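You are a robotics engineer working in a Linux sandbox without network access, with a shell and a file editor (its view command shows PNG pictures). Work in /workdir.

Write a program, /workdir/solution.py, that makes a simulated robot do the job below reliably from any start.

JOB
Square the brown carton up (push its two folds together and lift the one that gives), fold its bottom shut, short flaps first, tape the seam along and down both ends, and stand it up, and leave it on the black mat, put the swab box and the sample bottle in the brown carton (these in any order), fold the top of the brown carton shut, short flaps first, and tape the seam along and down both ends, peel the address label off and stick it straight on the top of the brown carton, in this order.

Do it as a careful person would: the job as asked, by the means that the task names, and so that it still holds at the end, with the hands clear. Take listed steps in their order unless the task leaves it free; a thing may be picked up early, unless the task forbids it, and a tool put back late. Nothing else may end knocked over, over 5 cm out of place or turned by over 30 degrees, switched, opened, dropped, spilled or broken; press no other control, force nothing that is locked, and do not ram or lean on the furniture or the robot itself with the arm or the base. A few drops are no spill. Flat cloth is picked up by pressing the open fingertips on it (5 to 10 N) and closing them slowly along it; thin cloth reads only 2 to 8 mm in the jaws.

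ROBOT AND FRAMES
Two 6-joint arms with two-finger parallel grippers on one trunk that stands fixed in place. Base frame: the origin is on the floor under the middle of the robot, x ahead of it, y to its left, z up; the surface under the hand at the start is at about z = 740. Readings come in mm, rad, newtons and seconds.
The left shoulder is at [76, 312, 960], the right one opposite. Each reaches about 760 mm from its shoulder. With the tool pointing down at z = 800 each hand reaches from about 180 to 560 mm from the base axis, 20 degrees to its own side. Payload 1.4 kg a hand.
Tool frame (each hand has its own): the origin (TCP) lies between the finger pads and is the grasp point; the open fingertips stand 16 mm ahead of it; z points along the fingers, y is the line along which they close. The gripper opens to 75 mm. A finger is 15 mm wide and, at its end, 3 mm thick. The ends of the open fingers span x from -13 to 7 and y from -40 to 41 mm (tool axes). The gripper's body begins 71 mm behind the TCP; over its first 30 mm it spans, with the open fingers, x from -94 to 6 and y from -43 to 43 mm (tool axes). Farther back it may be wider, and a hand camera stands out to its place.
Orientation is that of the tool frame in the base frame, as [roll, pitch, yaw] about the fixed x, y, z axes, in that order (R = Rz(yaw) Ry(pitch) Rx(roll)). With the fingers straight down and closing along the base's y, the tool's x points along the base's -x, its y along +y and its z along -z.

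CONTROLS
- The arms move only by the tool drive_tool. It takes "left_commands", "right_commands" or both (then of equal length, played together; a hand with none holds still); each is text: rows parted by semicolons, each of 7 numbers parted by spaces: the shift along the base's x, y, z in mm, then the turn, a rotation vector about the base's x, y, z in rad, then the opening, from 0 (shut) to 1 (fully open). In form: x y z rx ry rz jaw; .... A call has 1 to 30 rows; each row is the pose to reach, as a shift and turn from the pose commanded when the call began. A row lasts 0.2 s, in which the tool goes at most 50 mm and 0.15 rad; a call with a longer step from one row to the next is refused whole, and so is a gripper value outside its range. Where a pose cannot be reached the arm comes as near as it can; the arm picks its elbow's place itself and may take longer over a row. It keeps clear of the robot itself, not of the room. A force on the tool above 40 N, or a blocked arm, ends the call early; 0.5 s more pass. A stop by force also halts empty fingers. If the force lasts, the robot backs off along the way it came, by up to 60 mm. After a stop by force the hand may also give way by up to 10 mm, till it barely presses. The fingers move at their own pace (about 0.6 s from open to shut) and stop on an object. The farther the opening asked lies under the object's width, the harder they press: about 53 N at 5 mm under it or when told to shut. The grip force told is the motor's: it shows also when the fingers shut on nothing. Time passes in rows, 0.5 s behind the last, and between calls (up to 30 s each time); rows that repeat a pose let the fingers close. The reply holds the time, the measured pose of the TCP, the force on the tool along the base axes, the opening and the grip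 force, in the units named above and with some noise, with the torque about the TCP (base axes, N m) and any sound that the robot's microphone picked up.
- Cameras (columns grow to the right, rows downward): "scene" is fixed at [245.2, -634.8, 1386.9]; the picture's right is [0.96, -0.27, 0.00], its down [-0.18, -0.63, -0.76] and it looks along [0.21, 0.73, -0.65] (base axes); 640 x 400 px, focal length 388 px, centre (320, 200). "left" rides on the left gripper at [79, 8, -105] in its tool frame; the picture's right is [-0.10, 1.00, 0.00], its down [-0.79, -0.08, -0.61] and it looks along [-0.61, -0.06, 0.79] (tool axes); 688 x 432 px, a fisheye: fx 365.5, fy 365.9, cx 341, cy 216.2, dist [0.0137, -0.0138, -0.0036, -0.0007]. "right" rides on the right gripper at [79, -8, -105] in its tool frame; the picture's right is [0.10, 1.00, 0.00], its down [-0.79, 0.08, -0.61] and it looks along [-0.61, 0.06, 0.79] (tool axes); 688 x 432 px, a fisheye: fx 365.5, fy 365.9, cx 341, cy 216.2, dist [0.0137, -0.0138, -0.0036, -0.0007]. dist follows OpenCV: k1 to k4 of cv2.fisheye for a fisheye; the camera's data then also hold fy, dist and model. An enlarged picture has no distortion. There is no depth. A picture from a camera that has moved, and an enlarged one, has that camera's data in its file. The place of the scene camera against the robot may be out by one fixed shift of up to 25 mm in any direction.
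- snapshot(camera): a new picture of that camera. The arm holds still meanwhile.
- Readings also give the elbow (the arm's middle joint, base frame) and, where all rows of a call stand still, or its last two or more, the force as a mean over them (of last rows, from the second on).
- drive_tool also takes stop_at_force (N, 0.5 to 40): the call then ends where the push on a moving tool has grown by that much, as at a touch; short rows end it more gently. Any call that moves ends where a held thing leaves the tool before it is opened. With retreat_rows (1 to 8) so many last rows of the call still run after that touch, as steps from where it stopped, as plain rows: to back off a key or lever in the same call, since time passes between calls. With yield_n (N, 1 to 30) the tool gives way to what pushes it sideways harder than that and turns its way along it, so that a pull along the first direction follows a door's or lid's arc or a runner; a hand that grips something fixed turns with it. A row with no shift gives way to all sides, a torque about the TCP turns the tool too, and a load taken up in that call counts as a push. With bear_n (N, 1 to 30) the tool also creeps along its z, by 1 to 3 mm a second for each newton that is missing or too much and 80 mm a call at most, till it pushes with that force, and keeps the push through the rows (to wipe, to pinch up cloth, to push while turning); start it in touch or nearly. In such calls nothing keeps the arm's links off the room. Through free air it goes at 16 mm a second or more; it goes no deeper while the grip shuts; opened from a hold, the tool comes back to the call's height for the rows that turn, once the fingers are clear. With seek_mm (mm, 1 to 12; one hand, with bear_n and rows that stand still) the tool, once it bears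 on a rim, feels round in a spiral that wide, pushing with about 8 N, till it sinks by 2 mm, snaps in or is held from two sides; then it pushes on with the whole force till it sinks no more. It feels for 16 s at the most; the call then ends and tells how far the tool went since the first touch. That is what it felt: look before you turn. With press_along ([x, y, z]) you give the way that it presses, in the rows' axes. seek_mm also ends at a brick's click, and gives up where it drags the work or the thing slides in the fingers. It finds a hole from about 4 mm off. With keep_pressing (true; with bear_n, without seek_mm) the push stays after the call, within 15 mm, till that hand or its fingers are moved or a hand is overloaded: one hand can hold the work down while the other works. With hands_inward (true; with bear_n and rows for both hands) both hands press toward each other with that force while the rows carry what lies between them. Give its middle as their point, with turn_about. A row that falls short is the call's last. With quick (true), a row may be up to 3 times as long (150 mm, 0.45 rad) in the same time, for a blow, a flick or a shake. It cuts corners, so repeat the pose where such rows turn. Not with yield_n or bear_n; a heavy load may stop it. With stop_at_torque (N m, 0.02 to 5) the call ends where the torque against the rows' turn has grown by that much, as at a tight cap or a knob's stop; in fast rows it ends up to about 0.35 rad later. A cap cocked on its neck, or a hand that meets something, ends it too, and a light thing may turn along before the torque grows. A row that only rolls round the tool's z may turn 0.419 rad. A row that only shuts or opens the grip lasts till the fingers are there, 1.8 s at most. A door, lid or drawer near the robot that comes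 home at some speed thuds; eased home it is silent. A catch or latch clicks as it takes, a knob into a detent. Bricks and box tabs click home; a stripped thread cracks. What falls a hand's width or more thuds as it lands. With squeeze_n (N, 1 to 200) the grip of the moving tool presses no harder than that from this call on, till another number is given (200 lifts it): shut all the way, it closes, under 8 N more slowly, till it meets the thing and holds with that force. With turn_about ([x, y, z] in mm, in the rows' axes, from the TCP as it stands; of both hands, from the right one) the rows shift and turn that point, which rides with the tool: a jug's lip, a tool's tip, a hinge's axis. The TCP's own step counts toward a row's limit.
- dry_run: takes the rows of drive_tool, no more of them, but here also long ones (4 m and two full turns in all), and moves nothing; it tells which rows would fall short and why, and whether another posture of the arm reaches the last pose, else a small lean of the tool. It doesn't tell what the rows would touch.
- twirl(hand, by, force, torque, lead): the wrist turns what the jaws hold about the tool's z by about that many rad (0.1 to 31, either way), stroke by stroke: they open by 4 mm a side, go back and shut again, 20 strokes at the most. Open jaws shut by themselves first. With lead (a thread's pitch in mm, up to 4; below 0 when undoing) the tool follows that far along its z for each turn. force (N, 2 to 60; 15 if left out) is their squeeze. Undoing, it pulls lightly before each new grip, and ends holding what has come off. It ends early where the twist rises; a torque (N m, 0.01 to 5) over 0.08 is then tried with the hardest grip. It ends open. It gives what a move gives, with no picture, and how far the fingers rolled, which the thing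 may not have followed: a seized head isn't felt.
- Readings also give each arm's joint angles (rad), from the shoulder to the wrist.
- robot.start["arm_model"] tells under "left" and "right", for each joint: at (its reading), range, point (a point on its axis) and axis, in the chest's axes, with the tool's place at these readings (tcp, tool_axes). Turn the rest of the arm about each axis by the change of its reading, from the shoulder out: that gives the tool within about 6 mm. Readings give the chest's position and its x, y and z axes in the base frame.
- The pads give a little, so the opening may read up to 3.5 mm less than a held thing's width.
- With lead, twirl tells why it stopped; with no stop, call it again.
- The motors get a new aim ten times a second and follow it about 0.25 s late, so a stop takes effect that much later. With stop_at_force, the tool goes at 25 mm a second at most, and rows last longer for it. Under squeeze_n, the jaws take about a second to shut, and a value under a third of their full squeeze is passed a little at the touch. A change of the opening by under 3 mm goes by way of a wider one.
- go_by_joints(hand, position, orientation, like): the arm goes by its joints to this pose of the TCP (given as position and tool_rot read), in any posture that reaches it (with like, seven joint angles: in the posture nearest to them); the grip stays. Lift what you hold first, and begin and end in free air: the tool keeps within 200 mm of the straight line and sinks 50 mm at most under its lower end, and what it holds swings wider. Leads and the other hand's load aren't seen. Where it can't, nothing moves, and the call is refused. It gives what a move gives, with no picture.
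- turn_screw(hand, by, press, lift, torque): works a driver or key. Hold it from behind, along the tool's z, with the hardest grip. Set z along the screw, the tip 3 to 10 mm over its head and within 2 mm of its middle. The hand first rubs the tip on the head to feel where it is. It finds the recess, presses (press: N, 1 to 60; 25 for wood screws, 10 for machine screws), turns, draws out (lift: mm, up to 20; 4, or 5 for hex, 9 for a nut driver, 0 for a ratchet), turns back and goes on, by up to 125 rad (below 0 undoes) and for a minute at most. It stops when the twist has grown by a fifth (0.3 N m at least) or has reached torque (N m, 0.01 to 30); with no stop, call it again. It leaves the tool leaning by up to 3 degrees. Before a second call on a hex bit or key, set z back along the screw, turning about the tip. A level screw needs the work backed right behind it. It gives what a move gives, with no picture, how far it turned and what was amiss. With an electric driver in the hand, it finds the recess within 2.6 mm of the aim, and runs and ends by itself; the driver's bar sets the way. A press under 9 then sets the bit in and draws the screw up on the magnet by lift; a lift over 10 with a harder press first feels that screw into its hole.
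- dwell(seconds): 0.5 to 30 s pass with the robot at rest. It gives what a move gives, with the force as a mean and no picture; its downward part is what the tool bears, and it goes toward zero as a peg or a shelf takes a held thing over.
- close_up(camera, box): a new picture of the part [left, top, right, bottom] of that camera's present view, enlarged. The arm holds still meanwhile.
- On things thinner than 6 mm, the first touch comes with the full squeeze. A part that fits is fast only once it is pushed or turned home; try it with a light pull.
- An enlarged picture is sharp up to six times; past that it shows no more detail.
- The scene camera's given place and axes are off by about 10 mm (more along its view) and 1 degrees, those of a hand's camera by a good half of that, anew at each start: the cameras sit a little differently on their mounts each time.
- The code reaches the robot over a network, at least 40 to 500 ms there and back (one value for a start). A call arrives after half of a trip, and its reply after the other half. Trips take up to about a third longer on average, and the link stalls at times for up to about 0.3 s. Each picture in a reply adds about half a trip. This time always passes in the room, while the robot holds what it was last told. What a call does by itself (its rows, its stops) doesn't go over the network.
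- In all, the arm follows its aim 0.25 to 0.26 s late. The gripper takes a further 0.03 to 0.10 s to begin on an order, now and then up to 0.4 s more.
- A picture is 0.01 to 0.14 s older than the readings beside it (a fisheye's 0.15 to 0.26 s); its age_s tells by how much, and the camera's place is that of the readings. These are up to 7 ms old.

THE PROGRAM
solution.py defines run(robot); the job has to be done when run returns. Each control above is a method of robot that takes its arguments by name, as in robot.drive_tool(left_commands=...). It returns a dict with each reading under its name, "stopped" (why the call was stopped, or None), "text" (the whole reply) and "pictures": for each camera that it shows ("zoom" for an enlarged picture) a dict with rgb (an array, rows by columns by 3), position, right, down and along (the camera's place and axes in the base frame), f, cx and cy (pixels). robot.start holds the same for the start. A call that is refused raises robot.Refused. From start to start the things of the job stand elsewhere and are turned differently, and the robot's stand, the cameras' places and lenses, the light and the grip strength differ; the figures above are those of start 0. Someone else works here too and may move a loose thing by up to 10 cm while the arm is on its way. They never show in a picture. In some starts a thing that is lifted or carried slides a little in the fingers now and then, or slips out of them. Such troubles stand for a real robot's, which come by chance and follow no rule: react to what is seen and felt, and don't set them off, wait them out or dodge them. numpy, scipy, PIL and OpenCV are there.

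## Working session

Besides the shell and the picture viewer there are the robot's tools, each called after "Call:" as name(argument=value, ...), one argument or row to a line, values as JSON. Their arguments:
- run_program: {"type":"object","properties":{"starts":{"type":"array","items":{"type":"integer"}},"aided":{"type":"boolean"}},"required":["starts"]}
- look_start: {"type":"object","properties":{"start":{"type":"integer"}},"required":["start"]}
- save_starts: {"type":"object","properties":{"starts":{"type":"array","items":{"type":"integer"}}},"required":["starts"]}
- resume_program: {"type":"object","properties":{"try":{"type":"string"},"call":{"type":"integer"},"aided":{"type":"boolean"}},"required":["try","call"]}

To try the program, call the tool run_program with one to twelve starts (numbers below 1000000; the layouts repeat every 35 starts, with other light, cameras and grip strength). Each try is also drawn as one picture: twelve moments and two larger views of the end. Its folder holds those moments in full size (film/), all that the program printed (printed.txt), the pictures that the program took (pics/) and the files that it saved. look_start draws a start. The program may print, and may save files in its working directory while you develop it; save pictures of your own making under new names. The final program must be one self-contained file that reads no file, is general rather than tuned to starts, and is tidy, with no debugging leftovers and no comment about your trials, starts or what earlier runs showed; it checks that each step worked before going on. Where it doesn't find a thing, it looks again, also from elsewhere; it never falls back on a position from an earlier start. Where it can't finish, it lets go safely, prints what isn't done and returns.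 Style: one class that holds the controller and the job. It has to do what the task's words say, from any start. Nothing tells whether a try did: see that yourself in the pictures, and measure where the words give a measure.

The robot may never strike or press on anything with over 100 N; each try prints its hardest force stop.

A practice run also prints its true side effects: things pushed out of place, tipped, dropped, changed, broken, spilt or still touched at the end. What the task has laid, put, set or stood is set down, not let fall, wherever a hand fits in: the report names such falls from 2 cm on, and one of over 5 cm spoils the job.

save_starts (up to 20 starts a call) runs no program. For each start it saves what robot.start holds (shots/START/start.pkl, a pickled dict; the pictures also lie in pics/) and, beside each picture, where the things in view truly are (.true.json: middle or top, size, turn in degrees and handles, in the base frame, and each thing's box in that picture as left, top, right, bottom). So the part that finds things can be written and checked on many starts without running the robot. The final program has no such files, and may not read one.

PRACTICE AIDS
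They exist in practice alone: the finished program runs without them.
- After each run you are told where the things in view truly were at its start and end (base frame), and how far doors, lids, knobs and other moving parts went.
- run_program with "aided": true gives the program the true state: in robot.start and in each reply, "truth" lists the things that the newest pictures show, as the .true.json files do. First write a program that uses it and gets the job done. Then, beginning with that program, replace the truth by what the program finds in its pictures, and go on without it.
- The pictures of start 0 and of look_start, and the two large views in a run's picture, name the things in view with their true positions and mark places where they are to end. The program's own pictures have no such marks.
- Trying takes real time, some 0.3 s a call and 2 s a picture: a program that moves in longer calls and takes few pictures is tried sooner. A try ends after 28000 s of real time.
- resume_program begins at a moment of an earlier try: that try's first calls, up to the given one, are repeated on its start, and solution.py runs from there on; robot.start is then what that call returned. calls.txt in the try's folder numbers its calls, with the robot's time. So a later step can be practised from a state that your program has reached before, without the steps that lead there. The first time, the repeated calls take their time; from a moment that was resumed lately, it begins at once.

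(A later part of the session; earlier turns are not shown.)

```bash
cd /workdir; cat src/d0_survey.py src/d1_square.py src/d2_pick.py
```

```text
    # ------------------------------------------------------------------------- the survey

    def furnish(self, margin=0):
        """Places the furniture round the mat."""
        for name, corners in FURNITURE.items():
            middle, half, axes = solid(self.places["mat"], corners)
            self.solids[name] = [(middle, half + (margin, margin, 0), axes)]

    def survey(self):
        """Calibrates both arms on the flat carton and the mat."""
        view = self.develop("right", self.robot.start["pictures"]["right"])
        for heading in (0, 25, -25, None):
            flat = self.fit([view], "flat", (420, -50, 0), (250, 250, 90))[0]
            right, seen = fill([view], SHAPES["flat"], flat)
            if right > 0.75 and seen > 0.3:
                break
            if heading is None:
                raise RuntimeError("the flat carton is not in sight")
            self.travel("right", aim((280, -200 + 4 * heading, 990), rz(heading) @ ry(-12) @ DOWN, 1), hold=1)
            view = self.snap("right")
        self.places["mat"], self.places["flat"] = flat * (1, 1, 0), flat
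        self.furnish(70)
        self.solids["things"] = [solid(flat * (1, 1, 0), block(600, 900, TABLE, 830))]
        views = []
        for hand in ("right", "left"):
            self.park("left" if hand == "right" else "right")
            for count in range(9):
                view = self.peer(hand, at(self.places["flat"], 750 * Z), (330, 450), (45, 88), 25, ["things"])
                self.place_on_flat(view)
                views.append(view)
                if count >= 3:
                    self.find_apexes(hand, [view for view in views if view.hand == hand])
                if self.register(view, ["flat"], (14, 7, 4), (12, 3)):
                    self.places["flat"] = self.calibrate(self.places["flat"])
                if self.arms[hand].apexes is not None:
                    break
        for view in views:
            view.eye = self.eye(view.hand, view.q)
        self.places["mat"] = self.fit(views, "mat", self.places["flat"] * (1, 1, 0), (130, 130, 3))[0]
        for _ in range(2):
            self.sightings = []
            placed = [view for view in views if self.register(view, ["mat", "flat"], (12, 6, 3), (6, 1.5))]
            if len(placed) < 5:
                raise RuntimeError("the mat's edges are not clear in the pictures")
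            self.places["flat"] = self.sighted_flat = self.calibrate(self.places["flat"])
            for view in views:
                view.eye = self.eye(view.hand, view.q)
        self.furnish()
        self.places["flat"] = self.right_way_round(views, self.places["flat"])
        for hand, side in SIDES.items():
            views.append(self.look(hand, at(self.places["mat"], (40, 270 * side, 770)), ignore=["things"]))
        for name, (_, middle, spread) in HAUNTS.items():
            self.note(name, self.fit(views, name, self.places["mat"] + middle, spread, 4000)[0])
        self.homes = dict(self.places)
        del self.solids["things"]
        self.note("carton", self.places["flat"], "flat")
        self.places["carton"] = at(self.places["flat"], 70 * Y) + self.places["flat"] * Z
        self.views = views

    @staticmethod
    def right_way_round(views, flat):
        """Of the flat carton's two headings, the one that has the slots between its upper flaps at its left."""
        def slots(place):
            lines = grid(np.arange(22, 39, 2), np.r_[-112:-59:4, 60:113:4], [751])[:, (1, 0, 2)].reshape(9, -1, 3)
            depth = 0
            for view in views:
                pixels = project(view.eye, at(place, lines)).clip(-1, WIDTH)
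                clear = sample(view.hidden.astype(np.float32), pixels).max(0) == 0
                light = sample(view.light, pixels)[:, clear].sum(1)
                depth += np.median(light) - light.min()
            return depth

        return max((vec(*flat[:2], wrap(flat[2] + turn)) for turn in (0, 180)), key=slots)

    def place_on_flat(self, view):
        """Turns a picture's camera pose until the flat carton's silhouette fits."""
        local = (at(self.places["flat"], SHAPES["flat"][0][1]) - view.eye[0]) @ view.eye[1]
        toward = unit(local.mean(0))

        def score(changes):
            moved = (local - changes[:, None, 3:] * toward) @ spin(changes[:, :3])
            return cover(view, "brown", project((ZERO, np.eye(3)), moved))

        change = climb(score, np.zeros(4), (10, 10, 10, 30), self.rng)[0]
        view.eye = view.eye[0] + view.eye[1] @ toward * change[3], view.eye[1] @ spin(change[:3])

    # ------------------------------------------------------------------------- squaring

    def clear_of_things(self, place, points, ignore=()):
        """The gap between points of the carton at these places and the other things."""
        return box_gap(at(place[..., None, :], points), 0, self.obstacles(("carton", *ignore)))

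    def views_of(self, place, height):
        """A picture of the carton from each hand."""
        return [self.look(hand, at(place, height * Z), distance=(300, 400), steep=(30, 65)) for hand in SIDES]

    def see_tube(self, near):
        """Finds the lying carton; gives the place of its lowest wall and the angle by which it is open."""
        views = self.views_of(near, 790)
        found = climb(lambda x: match(views, [("brown", tube(x[:, 3].clip(0, 135)), 1)], x[:, :3]),
                      np.r_[near, 50], (90, 90, 30, 55), self.rng, 3000, 13)[0]
        place, angle = found[:3], found[3].clip(0, 135)
        self.places["carton"], self.solids["carton"] = place, [solid(place, tube(angle))]
        self.trace("tube", views, [("brown", tube(angle), 1)], place, angle)
        return place, angle

    def squaring_leeway(self, x, y, yaw, along, pitch, left_lean, right_lean):
        place = vec(x, y, yaw)

        def tip(side, y, z, lean):
            return on(place, vec(along, y, z), leaning(side, pitch, lean), 0)

        ways = {"left": [tip(1, END + 16, 745, left_lean)],
                "right": [tip(-1, -258, 745, right_lean), tip(-1, -58, 872, 10)]}
        for hand, side in SIDES.items():
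            ways[hand].append(pinch(place, side, vec(-35, 0, 815.5), 30, 20))
        walls = np.vstack([grid(np.linspace(-120, 120, 7), [y], [z]) for y, z in ((-243, 748), (END, 748), (130, 815))])
        on_table = x - (self.places["mat"][0] - 95)
        return np.minimum(self.leeway(ways, ["carton"]), np.minimum(self.clear_of_things(place, walls), on_table + 25))

    def squaring_hands(self, place):
        """Where along the folds the tips push, the hands' pitch and leans, and the leeway that this leaves."""
        return self.choose(lambda *hands: self.squaring_leeway(*(place + 0 * hands[0][:, None]).T, *hands),
                           *SQUARING_HANDS, 14)

    def align_flat(self, place):
        """Drags the flat carton until it can be opened where it lies; gives its place."""
        mat = self.places["mat"]
        bounds = (*place[:2], 0), (mat[0] - 70, mat[1] - 60, -18), (mat[0] + 90, mat[1] + 170, 18)
        site, best = self.choose(self.squaring_leeway, *np.hstack([bounds, SQUARING_HANDS]), 20)
        for drags in range(12):
            leeway = self.squaring_hands(place)[1]
            self.trace("site", site, best, place, leeway)
            if abs(place[2]) < 20 and leeway > min(10, best - 3) - drags:
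                return place
            place = self.see_tube(self.drag(place, site[:3]))[0]
        raise RuntimeError("the flat carton does not come to a place where it can be opened")

    def drag(self, place, site):
        """Slides the flat carton toward a site under both hands' fingertips; gives where it should then be."""
        start, site = (at(spot, (0, -70, 0)) + spot * Z for spot in (place, site))
        outline = np.vstack([rim(*FLAT_SIZE, 748)[0][::5], SHAPES["flat"][0][1][:4]])
        tight = max(0, 15 - self.clear_of_things(start, outline))

        def tips(side, goal, pitch, lean, share, z=753, force=0):
            line = (start + share * (goal - start)) * (1, 1, 0) + (share - 0.5) * (goal - start) * Z
            return aim(at(line, (0, 90 * side, z)), leaning(side, pitch, lean), 0, -force * Z)

        def leeway(x, y, yaw, pitch, lean):
            goal = vec(x, y, yaw)
            ways = both(lambda side: [tips(side, goal, pitch, lean, share) for share in (0, 1)])
            gaps = [self.clear_of_things(start + share * (goal - start), outline) + tight * (1 - share)
                    for share in (0.25, 0.5, 0.75, 1)]
            return np.minimum(self.leeway(ways, ["carton"]), np.min(gaps, 0))

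        low, high = start - (120, 120, 45), start + (120, 120, 45)
        *goal, pitch, lean = self.choose(leeway, (*site.clip(low, high), 10, 12), (*low, 5, 10), (*high, 45, 45), 12)[0]
        goal = np.array(goal)
        self.trace("drag", start, goal, pitch, lean)
        self.bring(**both(lambda side: tips(side, goal, pitch, lean, 0, 790)))
        self.move(10, 1, **both(lambda side: [tips(side, goal, pitch, lean, 0, force=force) for force in (0, 5)]))
        self.move(10, 2, **both(lambda side: [tips(side, goal, pitch, lean, share, force=5)
                                              for share in (0.25, 0.5, 0.75, 1, 1.1)]))
        self.move(15, **both(lambda side: tips(side, goal, pitch, lean, 1.1, 790)))
        return at(goal, (0, 70, 0)) + goal * Z

    def square(self):
        """Opens the flat carton and bends its walls past square, so that they spring back to square."""
        place, angle = self.see_tube(self.places["carton"])
        for higher in (0, -1.5, 1.5, 0, -2.5):
            if angle > 78:
                return
            if angle < 25:
                place = self.align_flat(place)
            self.open_tube(place, angle if angle > 12 else 0, higher)
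            place, angle = self.see_tube(place)
        if angle <= 78:
            raise RuntimeError("the carton does not stay open")

    def open_tube(self, place, angle, higher):
        """Pushes the two folds together, lifts the one that gives, then squeezes on until the walls are past square.

        The flat carton gives only where the edges of both fingertips bear on the creases, between the two boards.
        """
        along, pitch, *leans = self.squaring_hands(place)[0]
        levels = np.array([745.0, 745.0])

        def squeeze(angle, push, tilt=0, rise=0, off=0, down=0):
            """Both folds, the carton being open by that angle and tilted up at its left."""
            slope = angle - tilt
            left = vec(along, -96 + 200 * cos(tilt) + off - rise ** 2 / 400, levels[0] + 200 * sin(tilt) + rise)
            right = vec(along, -104 - 140 * cos(slope) - off, levels[1] + 140 * sin(slope) - angle / 20)
            force = push * unit(right - left)
            return {"left": on(place, left, leaning(1, pitch, leans[0]), 0, force - down * Z),
                    "right": on(place, right, leaning(-1, pitch, max(10, leans[1] - angle / 4)), 0, -force - down * Z)}

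        def arc(*angles):
            return [squeeze(angle, np.interp(angle, (30, 50, 70, 90), (13, 8.5, 6.5, 5))) for angle in angles]

        def play(*stages, hold=1):
            """Gives the distance between the fingertips."""
            self.move(8, hold, **{hand: [stage[hand] for stage in stages] for hand in SIDES})
            return norm(self.where("left") - self.where("right"))

        beside = squeeze(angle, 0, off=15)
        self.bring(**{hand: shifted(target, 45 * Z) for hand, target in beside.items()})
        self.reach(**{hand: shifted(target, 10 * Z) for hand, target in beside.items()})
        if angle == 0:
            play(squeeze(0, 0, off=15, down=8), hold=2)
            tips = np.array([self.where(hand) for hand in SIDES])
            floors = np.where(np.abs(tips[:, 1] - self.places["mat"][1]) < MAT_SIZE[1] / 2, MAT_TOP, TABLE)
            rises = np.array([745.8, 750 + higher]) - floors - 5 * sin(np.array(leans)) - 6 * sin(pitch)
            levels = np.minimum(tips[:, 2], 749) + np.maximum(rises, 0.5)
            self.trace("floor", along, pitch, leans, floors, list(levels * 10))
            self.reach(8, 1, **squeeze(0, 0, off=13))
            shut = play(squeeze(0, 0, off=2), squeeze(0, 6))
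            self.trace("touch", shut)
            for push, rise in ((12, 0), (12, 20), (17, 22), (22, 25), (26, 40)):
                play(squeeze(0, push, rise=rise), hold=3)
                self.trace("lift", push, rise)
            span = play(squeeze(0, 17, rise=50), squeeze(10, 16, rise=25), squeeze(20, 15), *arc(30, 40, 50))
            self.trace("rock", span)
            if span > shut - 13:
                play(*arc(35, 20), squeeze(8, 8), squeeze(0, 3), squeeze(0, 0, off=15))
                return
        else:
            play(beside, squeeze(angle, 5))
        for step in range(max(70, int(angle) // 20 * 20 + 30), 111, 20):
            play(*arc(step - 10, step))
            self.trace("arc", step)
        play(squeeze(122, 6, 8), squeeze(134, 6, 16), hold=18)
        self.trace("over")
        play(squeeze(122, 3, 8), squeeze(110, 2), squeeze(98, 1), squeeze(86, 0), squeeze(84, 0, off=12))
        self.trace("off")

    # ------------------------------------------------------------------------- picking and placing

    def locate(self, hand, name):
        """Finds a thing anew in the hand's view, or else from elsewhere; tells whether the hand is still over it."""
        before, view = self.places[name], self.snap(hand)
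        turn = min(HAUNTS[name][2][2], 90)
        for count, spread in enumerate((130, 150, 300, 450)):
            place = max((self.fit([view], name, before, (far, far, turn * far / spread), 2000) for far in (25, spread)),
                        key=lambda found: found[1])[0]
            right, seen = fill([view], SHAPES[name][:2], place)
            self.trace("locate " + name, [view], name, place, place - before, right, seen)
            if right > 0.6 and seen > 0.3:
                self.note(name, place)
                return count == 0 and (np.abs(place - before) < (20, 20, 12)).all()
            view = self.look(hand, at(before, 770 * Z), novelty=25)
        raise RuntimeError("the %s is not in sight" % name)

    def pick(self, hand, name, plan):
        """Picks a thing up; the plan gives the TCP and the tool's axes in the thing's frame."""
        opening, squeeze, width = GRIPS[name]
        for _ in range(6):
            point, R = plan()

            def grasp(height):
                return over(on(self.places[name], point, R, opening, point=ZERO), SIDES[hand], height)

            self.travel(hand, grasp(100), hold=1)
            if not self.locate(hand, name):
                continue
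            self.reach(within=3, **{hand: grasp(45)})
            if not self.locate(hand, name):
                continue
            self.reach(12, 2, **{hand: grasp(0)})
            found = self.grip(hand, 0, squeeze)
            self.trace("grip " + name, found)
            if abs(found - width) < 6:
                self.take(hand, name, point, R)
                self.move(12, **{hand: shifted(grasp(0), 35 * Z, 0)})
                return
            self.grip(hand, opening)
            self.move(**{hand: grasp(60)})
        raise RuntimeError("the %s cannot be gripped" % name)

    def take(self, hand, name, point, R):
        """From now on the thing counts as a part of the hand."""
        arm = self.arms[hand]
        arm.held, arm.cargo = (name, point, R), np.c_[(BALLS[name][:, :3] - point) @ R, BALLS[name][:, 3]]
        arm.weight, arm.balance = GUN_WEIGHT * (name == "gun"), (GUN_BALANCE - point) @ R
        if name != "label":
            del self.solids[name]

    def release(self, hand, jaw):
        arm = self.arms[hand]
        arm.held, arm.cargo, arm.weight = None, np.zeros((0, 4)), 0
        self.drive({hand: [self.order(hand, arm.goal)]}, {hand: [arm.jaw]}, 1)
        self.grip(hand, jaw)

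    def put(self, hand, place):
        """Sets what the hand holds down on the table."""
        name, point, R = self.arms[hand].held
        target = on(place, point, R, point=ZERO)
        self.travel(hand, shifted(target, 35 * Z))
        self.reach(within=4, **{hand: shifted(target, 16 * Z)})
        self.move(6, 1, **{hand: shifted(target, -2 * Z)})
        self.release(hand, GRIPS[name][0])
        self.move(20, **{hand: [shifted(target, 30 * Z), over(target, SIDES[hand], 70)]})
        self.note(name, place)
        self.trace("put " + name, place)

    def grasp_leeway(self, hand, name, place, point, R):
        grasp = on(place, point, R, GRIPS[name][0], point=ZERO)
        return self.leeway({hand: [grasp, shifted(grasp, 35 * Z), over(grasp, SIDES[hand], 100)]}, [name])

    def free_spot(self, name, place):
        """The gap that a thing at these places has to all else, and to the table's edges."""
        mat, balls = self.places["mat"], BALLS[name]
        gap = box_gap(at(place[..., None, :], balls[:, :3]), balls[:, 3], self.obstacles([name]))
        return np.minimum(gap, np.minimum(place[..., 0] - mat[0] + 125, mat[1] + 345 - place[..., 1]))

    def plan_stage(self, grips):
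        """A spot near the gun's own where the right hand can take it in these ways, out of the carton's way."""
        mat, home = self.places["mat"], self.homes["gun"]
        way = np.linspace(self.places["carton"], self.taping_site(), 3)
        self.solids["site"] = [solid(place, block(235, 2 * END, TABLE, 790)) for place in way]
        self.solids["site"].append(solid(way[-1], roofed(916)))

        def leeway(x, y, yaw):
            place = vec(x, y, yaw)
            return np.min([self.free_spot("gun", place)]
                          + [self.grasp_leeway("right", "gun", place, *grip) for grip in grips], 0)

        plans = [self.choose(leeway, (*home[:2], 60 * way), (mat[0] - 90, mat[1] - 480, 80 * way - 45),
                             (mat[0] + 190, mat[1] - 200, 80 * way + 45), 22) for way in (1, -1)]
        del self.solids["site"]
        self.trace("plan", *plans)
        return max(plans, key=lambda plan: min(plan[1], 20))[0]

    def butt_grip(self):
        """The grip on the gun's butt, pitched as far as the arm needs in order to reach the gun's own place."""
        def grip(pitch):
            return BY_THE_BUTT[0], leaning(-1, pitch, 0)

        return grip(self.choose(lambda pitch: self.grasp_leeway("right", "gun", self.homes["gun"], *grip(pitch)),
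                                [0], [0], [30], 15)[0][0])

    def stage_gun(self):
        """Turns the gun round on the table, so that the hand can take it by the neck."""
        def plan():
            self.homes["gun"] = self.places["gun"]
            return self.butt_grip()

        self.pick("right", "gun", plan)
        self.homes["gun"] = self.places["gun"]
        self.stage = self.plan_stage([self.arms["right"].held[1:], BY_THE_NECK])
        self.put("right", self.stage)

    def return_gun(self):
        self.pick("right", "gun", self.butt_grip)
        self.put("right", self.homes["gun"])
        self.locate("right", "gun")
        if (np.abs(self.places["gun"] - self.homes["gun"]) > (25, 25, 18)).any():
            raise RuntimeError("the tape gun is not back in its place")
```

```bash
cd /workdir; cat src/d3_carry.py src/d4_fold.py src/d5_tape.py src/d6_load.py src/d9_work.py
```

```text
    # ------------------------------------------------------------------------- moving the carton

    def see_carton(self, *shapes):
        """Finds the carton in a picture from each hand; tells which of these shapes it has."""
        near = self.places["carton"]
        views = self.views_of(near, 830)
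        fits = {shape: self.fit(views, shape, near, (120, 120, 35)) for shape in shapes}
        shape = max(fits, key=lambda name: fits[name][1])
        self.note("carton", fits[shape][0], shape)
        self.trace("see " + shape, views, shape, fits[shape][0], [fit[1] / 1000 for fit in fits.values()],
                   fill(views, SHAPES[shape], fits[shape][0]))
        return shape

    def site_leeway(self, site):
        return self.clear_of_things(site, rim(2 * SIDE, 2 * END, 770)[0][::3])

    def taping_site(self):
        """The free place on the mat that suits the arms best for taping."""
        low, high = self.places["mat"][:2] - (60, 85), self.places["mat"][:2] + (66, 75)
        x, y = self.choose(lambda x, y: self.site_leeway(vec(x, y, 6)), np.clip((460, -75), low, high), low, high)[0]
        return vec(x, y, np.interp(x, (400, 460), (3, 8)))

    def carry(self, grip, site, lift, rest):
        """Pinches the end walls at the grip and carries that to the site; lifted, the carton swings round under it."""
        place, low = self.places["carton"], grip[2]
        start = at(place, grip * X) + place * Z
        stages = ((0, low + 45, 0, 22, 0), (0, low, 0, 16, 0), (0, low, 0, 0, 0), (0, low, 0, 0, 9),
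                  (0.3, (low + lift) / 2, 0.2, 0, 9), (0.7, lift, 0.45, 0, 9), (1, lift, 1, 0, 9), (1, rest - 3, 1, 0, 9),
                  (1, rest, 1, 0, 0), (1, rest, 1, 20, 0), (1, rest + 45, 1, 26, 0))

        def ways(first, last):
            return both(lambda side: [pinch(start + share * (site - start), side, z * Z, first + turn * (last - first),
                                            off, force) for share, z, turn, off, force in stages])

        pitches, leeway = self.choose(lambda *pitches: self.leeway(ways(*pitches), ["carton"]),
                                      (45, -15) if lift > low else (15, 15), (5, -15), (50, 35), 18)
        self.trace("plan", site, pitches, leeway)
        way = ways(*pitches)

        def play(speed, first, last):
            self.move(speed, 2, **{hand: way[hand][first:last] for hand in SIDES})
            self.trace("carry", last)
            return norm(self.where("left") - self.where("right")) - 2 * END

        self.bring(**{hand: way[hand][0] for hand in SIDES})
        self.reach(within=3, **{hand: way[hand][1] for hand in SIDES})
        if abs(play(6, 2, 4)) < 15:
            play(12, 4, 7)
            play(7, 7, 8)
            play(9, 8, None)
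            self.places["carton"] = site
        else:
            self.move(9, **{hand: way[hand][1::-1] for hand in SIDES})
        self.solids["carton"] = [solid(self.places["carton"], block(200, 2 * END, TABLE, rest + 90))]

    def stand(self):
        """Stands the lying tube on its top flaps, at the taping site."""
        for _ in range(4):
            self.carry(vec(-36, 0, 815.5), self.taping_site(), 930, 899)
            if self.see_carton("standing tube", "lying tube") == "standing tube":
                return
        raise RuntimeError("the carton does not stand")

    def slide(self, site, shape):
        """Slides the standing carton to a site."""
        for _ in range(4):
            if (np.abs(self.places["carton"] - site) < (16, 16, 5)).all():
                return
            self.carry(vec(0, 0, 825 if shape != "shut" else 815), site, 825, 825)
            self.see_carton(shape)
        raise RuntimeError("the carton does not come to its place")

    def turn_over(self):
        """Turns the carton over toward the far side, in two quarters, and stands it where it is to be filled."""
        site = self.loading_site()
        for _ in range(4):
            self.carry(vec(-40, 0, 856), (self.places["carton"] + site) / 2 + 10 * X, 917, 855)
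            if self.see_carton("tall", "lying") == "lying":
                break
        else:
            raise RuntimeError("the carton does not tip over")
        for _ in range(4):
            self.carry(vec(-3, 0, 813), site, 874, 832)
            if self.see_carton("tall", "lying") == "tall":
                return
        raise RuntimeError("the carton does not stand up")

    # ------------------------------------------------------------------------- folding

    def fold(self, flaps, goal, stride, most):
        """Bends a flap inward under each hand's tips, the two in step; gives the angles that they came to.

        A flap is its hinge, its outward direction and the hand's axes as a function of the angle.
        """
        place = self.places["carton"]

        def tips(angle, forces, off=0):
            aims = {}
            for hand, (hinge, out, axes) in flaps.items():
                along, normal = Z * cos(angle) - out * sin(angle), Z * sin(angle) + out * cos(angle)
                aims[hand] = on(place, hinge + 54 * along + (4 + off) * normal, axes(angle), 0, -forces[hand] * normal)
            return aims

        def bent(hand):
            hinge, out, _ = flaps[hand]
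            lever = (self.where(hand) - at(place, hinge)) @ rz(place[2])
            return wrap(atan(-lever @ out, lever[2]) - 86) + 90

        forces = dict.fromkeys(SIDES, 0)
        self.bring(**{hand: shifted(target, 45 * Z) for hand, target in tips(0, forces, 22).items()})
        self.reach(within=3, **tips(0, forces, 18))
        angle, history = 0, []
        for _ in range(30):
            self.move(7, 1, **tips(angle, {hand: 2 + force for hand, force in forces.items()}))
            reached = np.array([bent(hand) for hand in SIDES])
            self.trace("fold", angle, reached, list(forces.values()))
            history.append(reached.min())
            stalled = len(history) > 4 and max(forces.values()) >= most and history[-1] < history[-3] + 2
            if reached.min() > goal - 3 or stalled:
                break
            forces = {hand: np.clip(forces[hand] + 0.15 * (angle - now), -2, most) for hand, now in zip(SIDES, reached)}
            angle = min(goal, reached.min() + stride)
        self.call("dwell", seconds=7)
        self.trace("dwelt")
        last, rise = tips(angle, dict.fromkeys(SIDES, 0)), 85 - 54 * cos(angle)
        self.move(12, **{hand: [shifted(target, 10 * Z), shifted(target, rise * Z)] for hand, target in last.items()})
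        self.trace("folded")
        return reached

    def fold_short(self, top):
        """Bends the short flaps so far in that they spring back to level."""
        place = self.places["carton"]

        def axes(side, pitch):
            return lambda angle: leaning(side, pitch, np.interp(angle, (0, 90, 135, 165), (50, 25, 15, 5)))

        def leeway(pitch):
            return self.leeway(both(lambda side: [
                on(place, vec(-35, side * y, top + z), axes(side, pitch)(angle), 0)
                for angle, y, z in ((0, 127, 95), (90, 48, 0), (150, 72, -50), (150, 72, 80))]), ["carton"])

        pitch = self.choose(leeway, [8], [5], [22], 12)[0][0]
        flaps = both(lambda side: (vec(1.4 * pitch - 45, 101.5 * side, top - 4.5), side * Y, axes(side, pitch)))
        self.trace("plan", pitch, leeway(np.array([pitch])))
        if self.fold(flaps, 152, 28, 5).min() < 125:
            raise RuntimeError("the short flaps do not bend in")

    def fold_long(self, top):
        """Folds the long flaps down on the short ones; let go, they spring half open."""
        flaps = {"left": (vec(-71.5, 0, top - 1.5), -X, lambda angle: leaning(1, 45, 25)),
                 "right": (vec(71.5, 0, top - 1.5), X, lambda angle: leaning(-1, 15, 38))}
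        if self.fold(flaps, 90, 14, 12).min() < 78:
            raise RuntimeError("the long flaps do not go down")

    # ------------------------------------------------------------------------- taping

    def roller(self, y, z, slant, force=ZERO):
        """The gun's roller over the carton's seam; at a slant of 90 the gun hangs straight down."""
        return on(self.places["carton"], vec(0, y, z), rx(90 - slant) @ leaning(-1, 90, 0), None, force, ROLLER)

    def roll(self, y, z, slant, press=ZERO, pull=ZERO, speed=7):
        """Moves the roller while it presses on the carton and pulls at the tape; gives what was heard."""
        heard = self.move(speed, 1, right=self.roller(y, z, slant, press + pull))
        self.trace("roll", y, z, slant, self.lag("right", ROLLER), heard)
        self.trim("right", ROLLER, rz(self.places["carton"][2]) @ unit(press), 0.6)
        return heard

    def hold_down(self, target, hints=()):
        """Presses the left hand's tips on the carton; gives the way by which it came."""
        way = self.travel("left", shifted(target, 65 * Z), hints=hints)
        self.reach(within=3, left=shifted(target, 55 * Z))
        self.move(8, 2, left=[target, pressing(target, -22 * Z)])
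        self.trace("hold", self.lag("left"))
        return way

    def tape(self, top):
        """Runs one strip up the right end, along the seam and down the left end, and cuts it."""
        self.pick("right", "gun", lambda: BY_THE_NECK)
        self.travel("right", self.roller(-END - 45, top - 50, 62))
        hold = on(self.places["carton"], top * Z, rz(-90) @ leaning(1, 45, 0), 0.9)
        self.hold_down(hold)
        self.tape_up(top)
        self.move(12, left=[hold, shifted(hold, 30 * Z)])
        self.travel("left", vec(25, -15, 105, 78, 0, 0), 0)
        slant = self.tape_along(top)
        self.tape_down(top, slant)
        self.put("right", self.stage)

    def tape_up(self, top):
        """Sticks the tape to the right end, rolls up it, and lifts the roller over the edge onto the seam."""
        wall, level = -END - ROLLER_RADIUS, top + ROLLER_RADIUS
        for _ in range(2):
            self.roll(wall - 20, top - 56, 62, speed=15)
        for force in (5.5, 7, 8.5):
            self.roll(wall, top - 56, 62, force * Y, speed=5)
            if "rip" in self.roll(wall, top - 36, 62, force * Y, Z, 5):
                break
        else:
            raise RuntimeError("the tape does not stick")
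        self.roll(wall, top - 13, 62, 5.5 * Y, 1.5 * Z, 5)
        self.roll(wall - 2, top, 62, pull=2 * Z, speed=5)
        self.roll(wall, level + 10, 62, pull=2 * Z)
        self.roll(14 - END, level + 10, 62, pull=2 * Y)
        self.roll(16 - END, level, 62, -5 * Z, 1.5 * Y, 5)
        if "rip" not in self.roll(45 - END, level, 62, -6.5 * Z, 2 * Y):
            raise RuntimeError("the tape does not follow the roller")

    def tape_along(self, top):
        """Rolls along the seam and past the far edge; gives the slant for the way down."""
        level = top + ROLLER_RADIUS
        slants = np.arange(170, 134, -5.0)
        slack = np.min([self.joints("right", self.roller(END + 15, z, slants))[1] for z in (level, top - 70)], 0)
        slant = slants[np.argmax(np.minimum(slack, 7))]
        for y, now in zip(np.linspace(75 - END, END - 12, 5), (75, 90, 105, 120, 130)):
            heard = self.roll(y, level, now, -6.5 * Z, 2 * Y, 10)
        if "rip" not in heard:
            raise RuntimeError("the tape does not follow the roller")
        self.roll(END - 10, level + 3, 135, pull=Y)
        self.roll(END + 20, level + 3, 140, pull=2 * Y)
        self.roll(END + 20, top - 10, slant, pull=-2 * Z)
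        return slant

    def tape_down(self, top, slant):
        """Rolls down the left end while the left arm reaches over the right one and holds the carton; then cuts."""
        place, wall = self.places["carton"], END + ROLLER_RADIUS

        def hold(x, y, heading, pitch, roll):
            return on(place, vec(x, y, top), rz(heading) @ leaning(1, pitch, 0) @ rz(roll), 0)

        def leeway(*settings):
            return self.leeway({"left": [hold(*settings), shifted(hold(*settings), 65 * Z)]}, ["carton"], True)

        settings, gap = self.choose(leeway, (0, 0, -40, 35, 0), (-30, -60, -90, 10, -90), (30, 40, 10, 45, 90), 35)
        self.trace("plan", slant, settings, gap)
        arch = [(a, *rest, 0, 0) for a in (25, -15, -45) for rest in ((-25, 75, 45), (-5, 50, 45), (15, 40, 55))]
        way = self.hold_down(hold(*settings), arch)
        for depth in (13, 28, 45):
            self.roll(wall, top - depth, slant, -5.5 * Y, -2 * Z, 5)
        self.roll(wall + 8, top - 50, slant, pull=-Z, speed=5)
        self.roll(wall + 8, top - 64, slant, pull=-2 * Z, speed=5)
        self.move(12, left=[hold(*settings), shifted(hold(*settings), 65 * Z)])
        self.travel("left", way[0], hints=[*way, *arch])
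        for now in range(int(slant) - 20, 99, -10):
            if "snap" in self.roll(wall + 12, top - 60, now):
                break
        self.roll(wall + 50, top - 50, now, speed=15)
        self.roll(wall + 50, top + 45, now, speed=25)

    # ------------------------------------------------------------------------- filling

    @staticmethod
    def stowing(name, place, pitch, low, high):
        """The way of the left hand with a thing, from above the carton's flaps down to its floor."""
        if name == "box":
            stages = ((6, 980, high), (14, 886, (low + high) / 2), (22, 826, low), (22, 786, low))
            return [on(place, vec(x, 0, z + 0.1 * low), ry(-tilt) @ rz(-90) @ leaning(1, pitch, 0), point=ZERO)
                    for x, z, tilt in stages]
        stages = ((-20, 1005, high), (-28, 915, (pitch + high) / 2), (-35, 870, pitch), (-35, 820, pitch))
        return [on(place, vec(x, 0, z), leaning(1, tilt, 0), point=ZERO) for x, z, tilt in stages]

    def stowing_leeway(self, name, *settings):
        return 3 * np.min([self.joints("left", target)[1] for target in self.stowing(name, *settings)], 0)

    def loading_site(self):
        """The free place on the mat, nearest to the taping site, where the left hand reaches down into the carton."""
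        mat = self.places["mat"]

        def leeway(x, y, yaw):
            site = vec(x, y, yaw)
            overhang = np.maximum(mat[0] - 66 - x, y - mat[1] - 85)
            return np.min([self.site_leeway(site) - 5, self.stowing_leeway("box", site, 0, 18, 34), 25 - 0.6 * overhang,
                           self.stowing_leeway("bottle", site, 10, 0, 34)], 0)

        site, leeway = self.choose(leeway, self.places["carton"], (mat[0] - 90, mat[1] - 85, -12),
                                   (mat[0] + 66, mat[1] + 120, 8))
        self.trace("plan", site, leeway)
        return site

    def plan_grip(self, name, steepest):
        """The left hand's grip on the box or the bottle: its heading, pitch and lean, and its leeway."""
        place = self.places[name]
        toward = wrap(atan(place[1] - 300, place[0] - 60) - place[2])

        def leeway(heading, pitch, lean):
            return self.grasp_leeway("left", name, place, HANDLES[name], rz(heading) @ leaning(1, pitch, lean))

        if name == "bottle":
            return self.choose(leeway, (toward, 10, 0), (toward - 100, 0, 0), (toward + 100, steepest, 0), 15)
        plans = [self.choose(leeway, (heading, 0, 0), (heading, 0, -24), (heading, steepest, 24), 10)
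                 for heading in sorted((0, 180), key=lambda heading: abs(wrap(heading - toward)))]
        return max(plans, key=lambda plan: min(plan[1], 9))

    def pick_item(self, name):
        """Picks the box or the bottle up as upright as the arm can; gives the hand's pitch."""
        def plan():
            settings, leeway = self.plan_grip(name, 12)
            if leeway < 0:
                settings, leeway = self.plan_grip(name, 60)
            self.trace("plan", settings, leeway)
            return HANDLES[name], rz(settings[0]) @ leaning(1, *settings[1:])

        self.pick("left", name, plan)
        return np.degrees(np.arcsin(-self.arms["left"].held[2][2, 0]))

    def gather(self):
        """Brings nearer what stands too far off for an upright grip, before the carton is in the way."""
        for name in HANDLES:
            if self.plan_grip(name, 12)[1] < -10:
                self.pick_item(name)
                self.put("left", self.near_spot())

    def stow(self, name):
        """Puts a thing down in the carton."""
        for _ in range(3):
            pitch = self.pick_item(name)
            if pitch < 13:
                break
            self.put("left", self.near_spot())
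        else:
            raise RuntimeError("the %s does not come within reach" % name)
        place = self.places["carton"]
        tilts, leeway = self.choose(lambda *tilts: self.stowing_leeway(name, place, pitch, *tilts),
                                    (10, 20), (8, 10), (22, 40))
        self.trace("plan", tilts, leeway)
        way = self.stowing(name, place, pitch, *tilts)
        self.travel("left", way[0])
        for target in way[:3]:
            self.reach(15, 3, left=target)
            self.trace("stow")
        self.move(6, 2, left=way[3])
        self.trace("down", self.lag("left"))
        self.release("left", 0.72 if name == "box" else 0.66)
        self.move(15, 1, left=way[2::-1])
        self.trace("out")

    def near_spot(self):
        """A free spot for what the left hand holds, where it can be taken again with an upright grip."""
        mat, (name, point, R) = self.places["mat"], self.arms["left"].held
        upright = rz(atan(R[1, 1], R[0, 1]) - 90) @ leaning(1, 8, 0)

        def leeway(x, y, yaw):
            place = vec(x, y, yaw)
            return np.min([self.free_spot(name, place) - 10]
                          + [self.grasp_leeway("left", name, place, point, axes) for axes in (R, upright)], 0)

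        spot, leeway = self.choose(leeway, (430, mat[1] + 280, 0), (280, mat[1] + 245, -180), (520, mat[1] + 340, 180))
        self.trace("plan", spot, leeway)
        return spot

    def fill_carton(self):
        self.park("right")
        for name in ("box", "bottle"):
            self.stow(name)

    def fold_bottom(self):
        self.fold_short(916)
        self.see_carton("standing tube")
        self.fold_long(916)
        self.see_carton("tall roofed", "standing tube")

    def tape_bottom(self):
        self.tape(916)
        self.see_carton("tall", "tall roofed")

    def fold_top(self):
        self.see_carton("tall")
        self.slide(self.taping_site(), "tall")
        self.fold_short(848)
        self.see_carton("tall")
        self.fold_long(848)
        self.see_carton("roofed", "tall")

    def tape_top(self):
        self.tape(848)
        self.see_carton("shut", "roofed")

    def steps(self):
        return [("survey the table", self.survey), ("bring the contents near", self.gather),
                ("square the carton up", self.square),
                ("lay the tape gun ready", self.stage_gun), ("stand the carton on end", self.stand),
                ("fold the bottom", self.fold_bottom), ("tape the bottom", self.tape_bottom),
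                ("stand the carton up", self.turn_over), ("fill the carton", self.fill_carton),
                ("fold the top", self.fold_top), ("tape the top", self.tape_top),
                ("put the tape gun back", self.return_gun)]
```

```bash
cd /workdir; cat src/e_run.py src/hook.py src/z_dev.py build res logs dev/sub.py dev/lay.py
```

```text
def run(robot):
    Packer(robot).work()
RESUME, FIRST, LAST = None, 0, 99
def run(robot):
    sys.stdout = open('log.txt', 'w', buffering=1); t0 = time.process_time()
    if RESUME: self = dload(robot, RESUME)
    else:
        self = Packer(robot); self.n = 0; self.T = {t['name']: t for t in robot.start.get('truth') or []}
        self.lensinfo = {h: {k: v for k, v in robot.start['pictures'][h].items() if k != 'rgb'} for h in SIDES}
    try:
        for k, (name, step) in enumerate(self.steps()):
            if FIRST <= k <= LAST:
                step(); dsave(self, 'step%d' % k); print('DONE', k, name, 'call', self.n, 'time', self.reply['time'])
                if k == 0: surveyed(self)
    except Exception: print(*traceback.format_exc().splitlines()[-9:], sep='\n')
    print('calls', self.n, 'cpu %.0f' % (time.process_time() - t0), 'time', self.reply['time'])
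def surveyed(self):
    V = self.views
    S = [(n, self.places[n]) for n in ('mat', 'flat', 'gun', 'box', 'bottle', 'label')]; draw(self, V, S, 'survey')
    if 'black mat' not in self.T: return
    o = ['mat' + fmt(self.places['mat'] - vec(*self.T['black mat']['top'][:2], 0)), 'flat' + fmt(self.places['flat'] - tplace(self, 'brown carton', (70, 0, 0), 90)), 'apex', *[fmt((a.apexes - project(a.mount, APEXES)).ravel()) if a.apexes is not None else None for a in self.arms.values()]]
    for n, tn, dy in (('gun', 'red tape gun', 0), ('box', 'swab box', 0), ('bottle', 'sample bottle', 0), ('label', 'address label', 90)):
        p = self.places[n]; e = p - tplace(self, tn, dyaw=dy); e[2] = wrap(e[2], 180 if n == 'box' else 360) * (n != 'bottle'); o.append(n + fmt(e))
    print(*o)


# ================================================================ DEV
import sys, pickle, time, traceback
np.set_printoptions(precision=1, suppress=True, linewidth=200)
_call = Packer.call
def _dcall(self, control, **a):
    self.n += 1
    try: r = _call(self, control, **a)
    except Exception as e:
        print('   REFUSED', self.n, control, str(e)[:200]); raise
    for t in r.get('truth') or []: self.T[t['name']] = dict(t, n=self.n)
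    known = ('stops so far', 'time', 'left_', 'right_', 'chest', 'left joints allow', 'right joints allow', 'taken')
    for l in r['text'].split('\n'):
        if l and not l.startswith(known) and 'times; it has' not in l and 'heard: rip' != l.strip(): print('   [%d] %s' % (self.n, l[:230]))
    return r
Packer.call = _dcall
def rel(self, p):
    """true base position -> my frame"""
    M = self.T['black mat']['top']; p = np.array(p, float)
    return at(self.places['mat'], p - (M[0], M[1], 0))
def tplace(self, name, off=(0, 0, 0), dyaw=0):
    t = self.T.get(name)
    if t is None or 'black mat' not in self.T: return np.full(3, np.nan)
    p = rel(self, np.array(t['centre']) + rz(t['yaw']) @ np.array(off, float))
    return vec(p[0], p[1], wrap(t['yaw'] + dyaw + self.places['mat'][2]))
def draw(self, views, shapes, name, scale=.5):
    ims = []
    for v in views:
        im = v.rgb[..., ::-1].clip(0, 255).astype('u1').copy(); im[v.hidden] = im[v.hidden] // 2 + np.array([40, 0, 40], 'u1')
        for shape, place in shapes:
            for k, c, w in (SHAPES[shape] if isinstance(shape, str) else shape):
                if w > 0: cv2.polylines(im, [cv2.convexHull(project(v.eye, at(place, c)).clip(-3e3, 3e3).round().astype('i4'))], True, (0, 255, 0), 1, cv2.LINE_AA)
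        ims.append(cv2.resize(im[20:520, 60:940], None, fx=scale, fy=scale, interpolation=cv2.INTER_AREA))
    while len(ims) > 4 and len(ims) % 4: ims.append(ims[0] * 0)
    cv2.imwrite(name + '.jpg', np.vstack([np.hstack(ims[i:i + 4]) for i in range(0, len(ims), 4)]))
def dsave(self, name):
    d = {k: v for k, v in self.__dict__.items() if k not in ('robot', 'views')}
    d['arms'] = {h: {k: v for k, v in vars(a).items() if k != 'lens'} for h, a in self.arms.items()}
    d['lensinfo'] = self.lensinfo
    pickle.dump(d, open(name + '.pkl', 'wb'))
def dload(robot, path):
    d = pickle.load(open(path, 'rb')); self = Packer.__new__(Packer); self.__dict__.update(d); self.robot = robot
    self.arms = {h: SimpleNamespace(**a) for h, a in d['arms'].items()}
    for h, p in d['lensinfo'].items():
        self.arms[h].lens = cv2.fisheye.initUndistortRectifyMap(np.array([[p['f'], 0, p['cx']], [0, p['fy'], p['cy']], [0, 0, 1]]), np.array(p['dist'], float), np.eye(3), np.array([[FOCAL, 0, MIDDLE[0]], [0, FOCAL, MIDDLE[1]], [0, 0, 1]]), (WIDTH, HEIGHT), cv2.CV_32FC1)
    return self
def cstate(self):
    o = []
    for n, t in sorted(self.T.items()):
        if n.startswith('brown carton ') and 'now' in t and n.split()[2] + n.split()[3] != 'rightwall' and n.split()[2] + n.split()[3] != 'backwall' and (abs(t['now']) > 2.5):
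            o.append(''.join(x[0] for x in n.split()[2:4]).upper() + ('=' if t.get('n') == self.n else '~') + '%d' % t['now'])
    t = self.T.get('brown carton')
    return ('C%s%s y%d t%d ' % ('=' if t.get('n') == self.n else '~', rel(self, t['centre']).round().astype(int), t['yaw'], t['tilt']) if t else '') + ' '.join(o)
def fmt(x):
    if isinstance(x, (np.ndarray, list, tuple)): return '(' + ' '.join(fmt(y) for y in x) + ')'
    return '%.0f' % x if isinstance(x, (float, np.floating)) and abs(x) > 3 else '%.1f' % x if isinstance(x, (float, np.floating)) else str(x)
def trace(self, tag, *a):
    if a and isinstance(a[0], list) and isinstance(a[0][0], SimpleNamespace):
        self.sheet = getattr(self, 'sheet', 0) + 1
        draw(self, a[0], [(a[1], a[2]), ('mat', self.places['mat'])], 'v%02d_%s' % (self.sheet, tag.replace(' ', '_'))); a = a[2:]
        print(self.n, tag, *map(fmt, a), cstate(self) if 'black mat' in self.T else ''); return
    if tag in ('site', 'drag', 'plan'): print(self.n, tag, *map(fmt, a)); return
    print(self.n, tag, *map(fmt, a), *('%s%s F%s' % (h[0], fmt(self.where(h)), fmt(np.round(self.reply[h + '_ft_force']).astype(int))) for h in SIDES), cstate(self) if 'black mat' in self.T else '')
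Packer.trace = trace
#!/bin/bash
# build [hook.py] : dev build with the hook file appended; "final" builds the clean program
cd /workdir
if [ "$1" = final ]; then cat src/[a-e]*_*.py > solution.py; else cat src/[a-e]*_*.py src/z_dev.py ${1:-src/hook.py} > solution.py; fi
python3 -c "import ast;ast.parse(open('solution.py').read())" && wc -l solution.py
#!/bin/bash
# res RUN FIRST [LAST]: dev build that resumes from the checkpoint before step FIRST of that run ("-" = from the start)
cd /workdir
if [ "$1" = - ]; then P=None; F=0; else D=$(ls -d runs/$1* | head -1); P="'/workdir/$D/step$(($2-1)).pkl'"; F=$2; python3 -c "
import pickle; print('${D##*/}','call',pickle.load(open($P,'rb'))['n'])"; fi
sed "1s|.*|RESUME, FIRST, LAST = $P, $F, ${3:-99}|" src/hook.py > /tmp/hook.py; ./build /tmp/hook.py
#!/bin/bash
# logs of the newest run's starts
N0=$(ls -d /workdir/runs/* | sort -V | tail -1 | sed 's/.*\///; s/_.*//'); N0=${R:-$N0}
for d in $(ls -d /workdir/runs/${N0}_* | sort -V); do echo "== ${d##*/}"; cat $d/log.txt | grep -E "${G:-.}" | cut -c1-${W:-220} | tail -${N:-60}; done
def sub(f,*pairs):
    f='/workdir/src/'+f; s=open(f).read()
    for a,b in zip(pairs[::2],pairs[1::2]):
        assert s.count(a)>=1,(f,a); s=s.replace(a,b)
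    open(f,'w').write(s)
def between(f,a,b,new):
    f='/workdir/src/'+f; s=open(f).read(); i=s.index(a); j=s.index(b,i+1) if b else len(s)
    open(f,'w').write(s[:i]+new+s[j:])
from ld import *
import json
def truth(n):
    T={}
    for f in sorted(glob.glob('/workdir/shots/%d/pics/*.true.json'%n)):
        j=json.load(open(f))
        for t in (j if isinstance(j,list) else j.get('things',[])): T[t['name']]=t
    return T
def lay(n):
    T=truth(n); P=Packer(Mock(n)); P.trace=lambda *a:None; P.n=0; P.T={}
    M=T.get('black mat'); P.places['mat']=vec(*M['top'][:2],0); P.furnish()
    for k,tn,dy in (('gun','red tape gun',0),('box','swab box',0),('bottle','sample bottle',0),('label','address label',90)):
        t=T.get(tn)
        if t: P.note(k,vec(*t['centre'][:2],wrap(t['yaw']+dy) if k!='bottle' else 0))
        elif k=='gun': P.note(k,P.places['mat']+(29,-310,5))
    t=T.get('brown carton') or dict(centre=[M['top'][0]-5,M['top'][1]+70,0],yaw=-90); P.places['flat']=vec(*(np.array(t['centre'])+rz(t['yaw'])@vec(70,0,0))[:2],wrap(t['yaw']+90))
    P.homes=dict(P.places); return P
if __name__=='__main__':
    for n in range(35):
        try: P=lay(n)
        except Exception as e: print(n,repr(e)); continue
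        m=P.places['mat']; print(n,fmt(m[:2]),*[k[:3]+fmt(P.places[k]) for k in('flat','gun','box','bottle','label') if k in P.places])
```

```bash
cd /workdir; ./res - 0 5
```

```text
1728 solution.py
```

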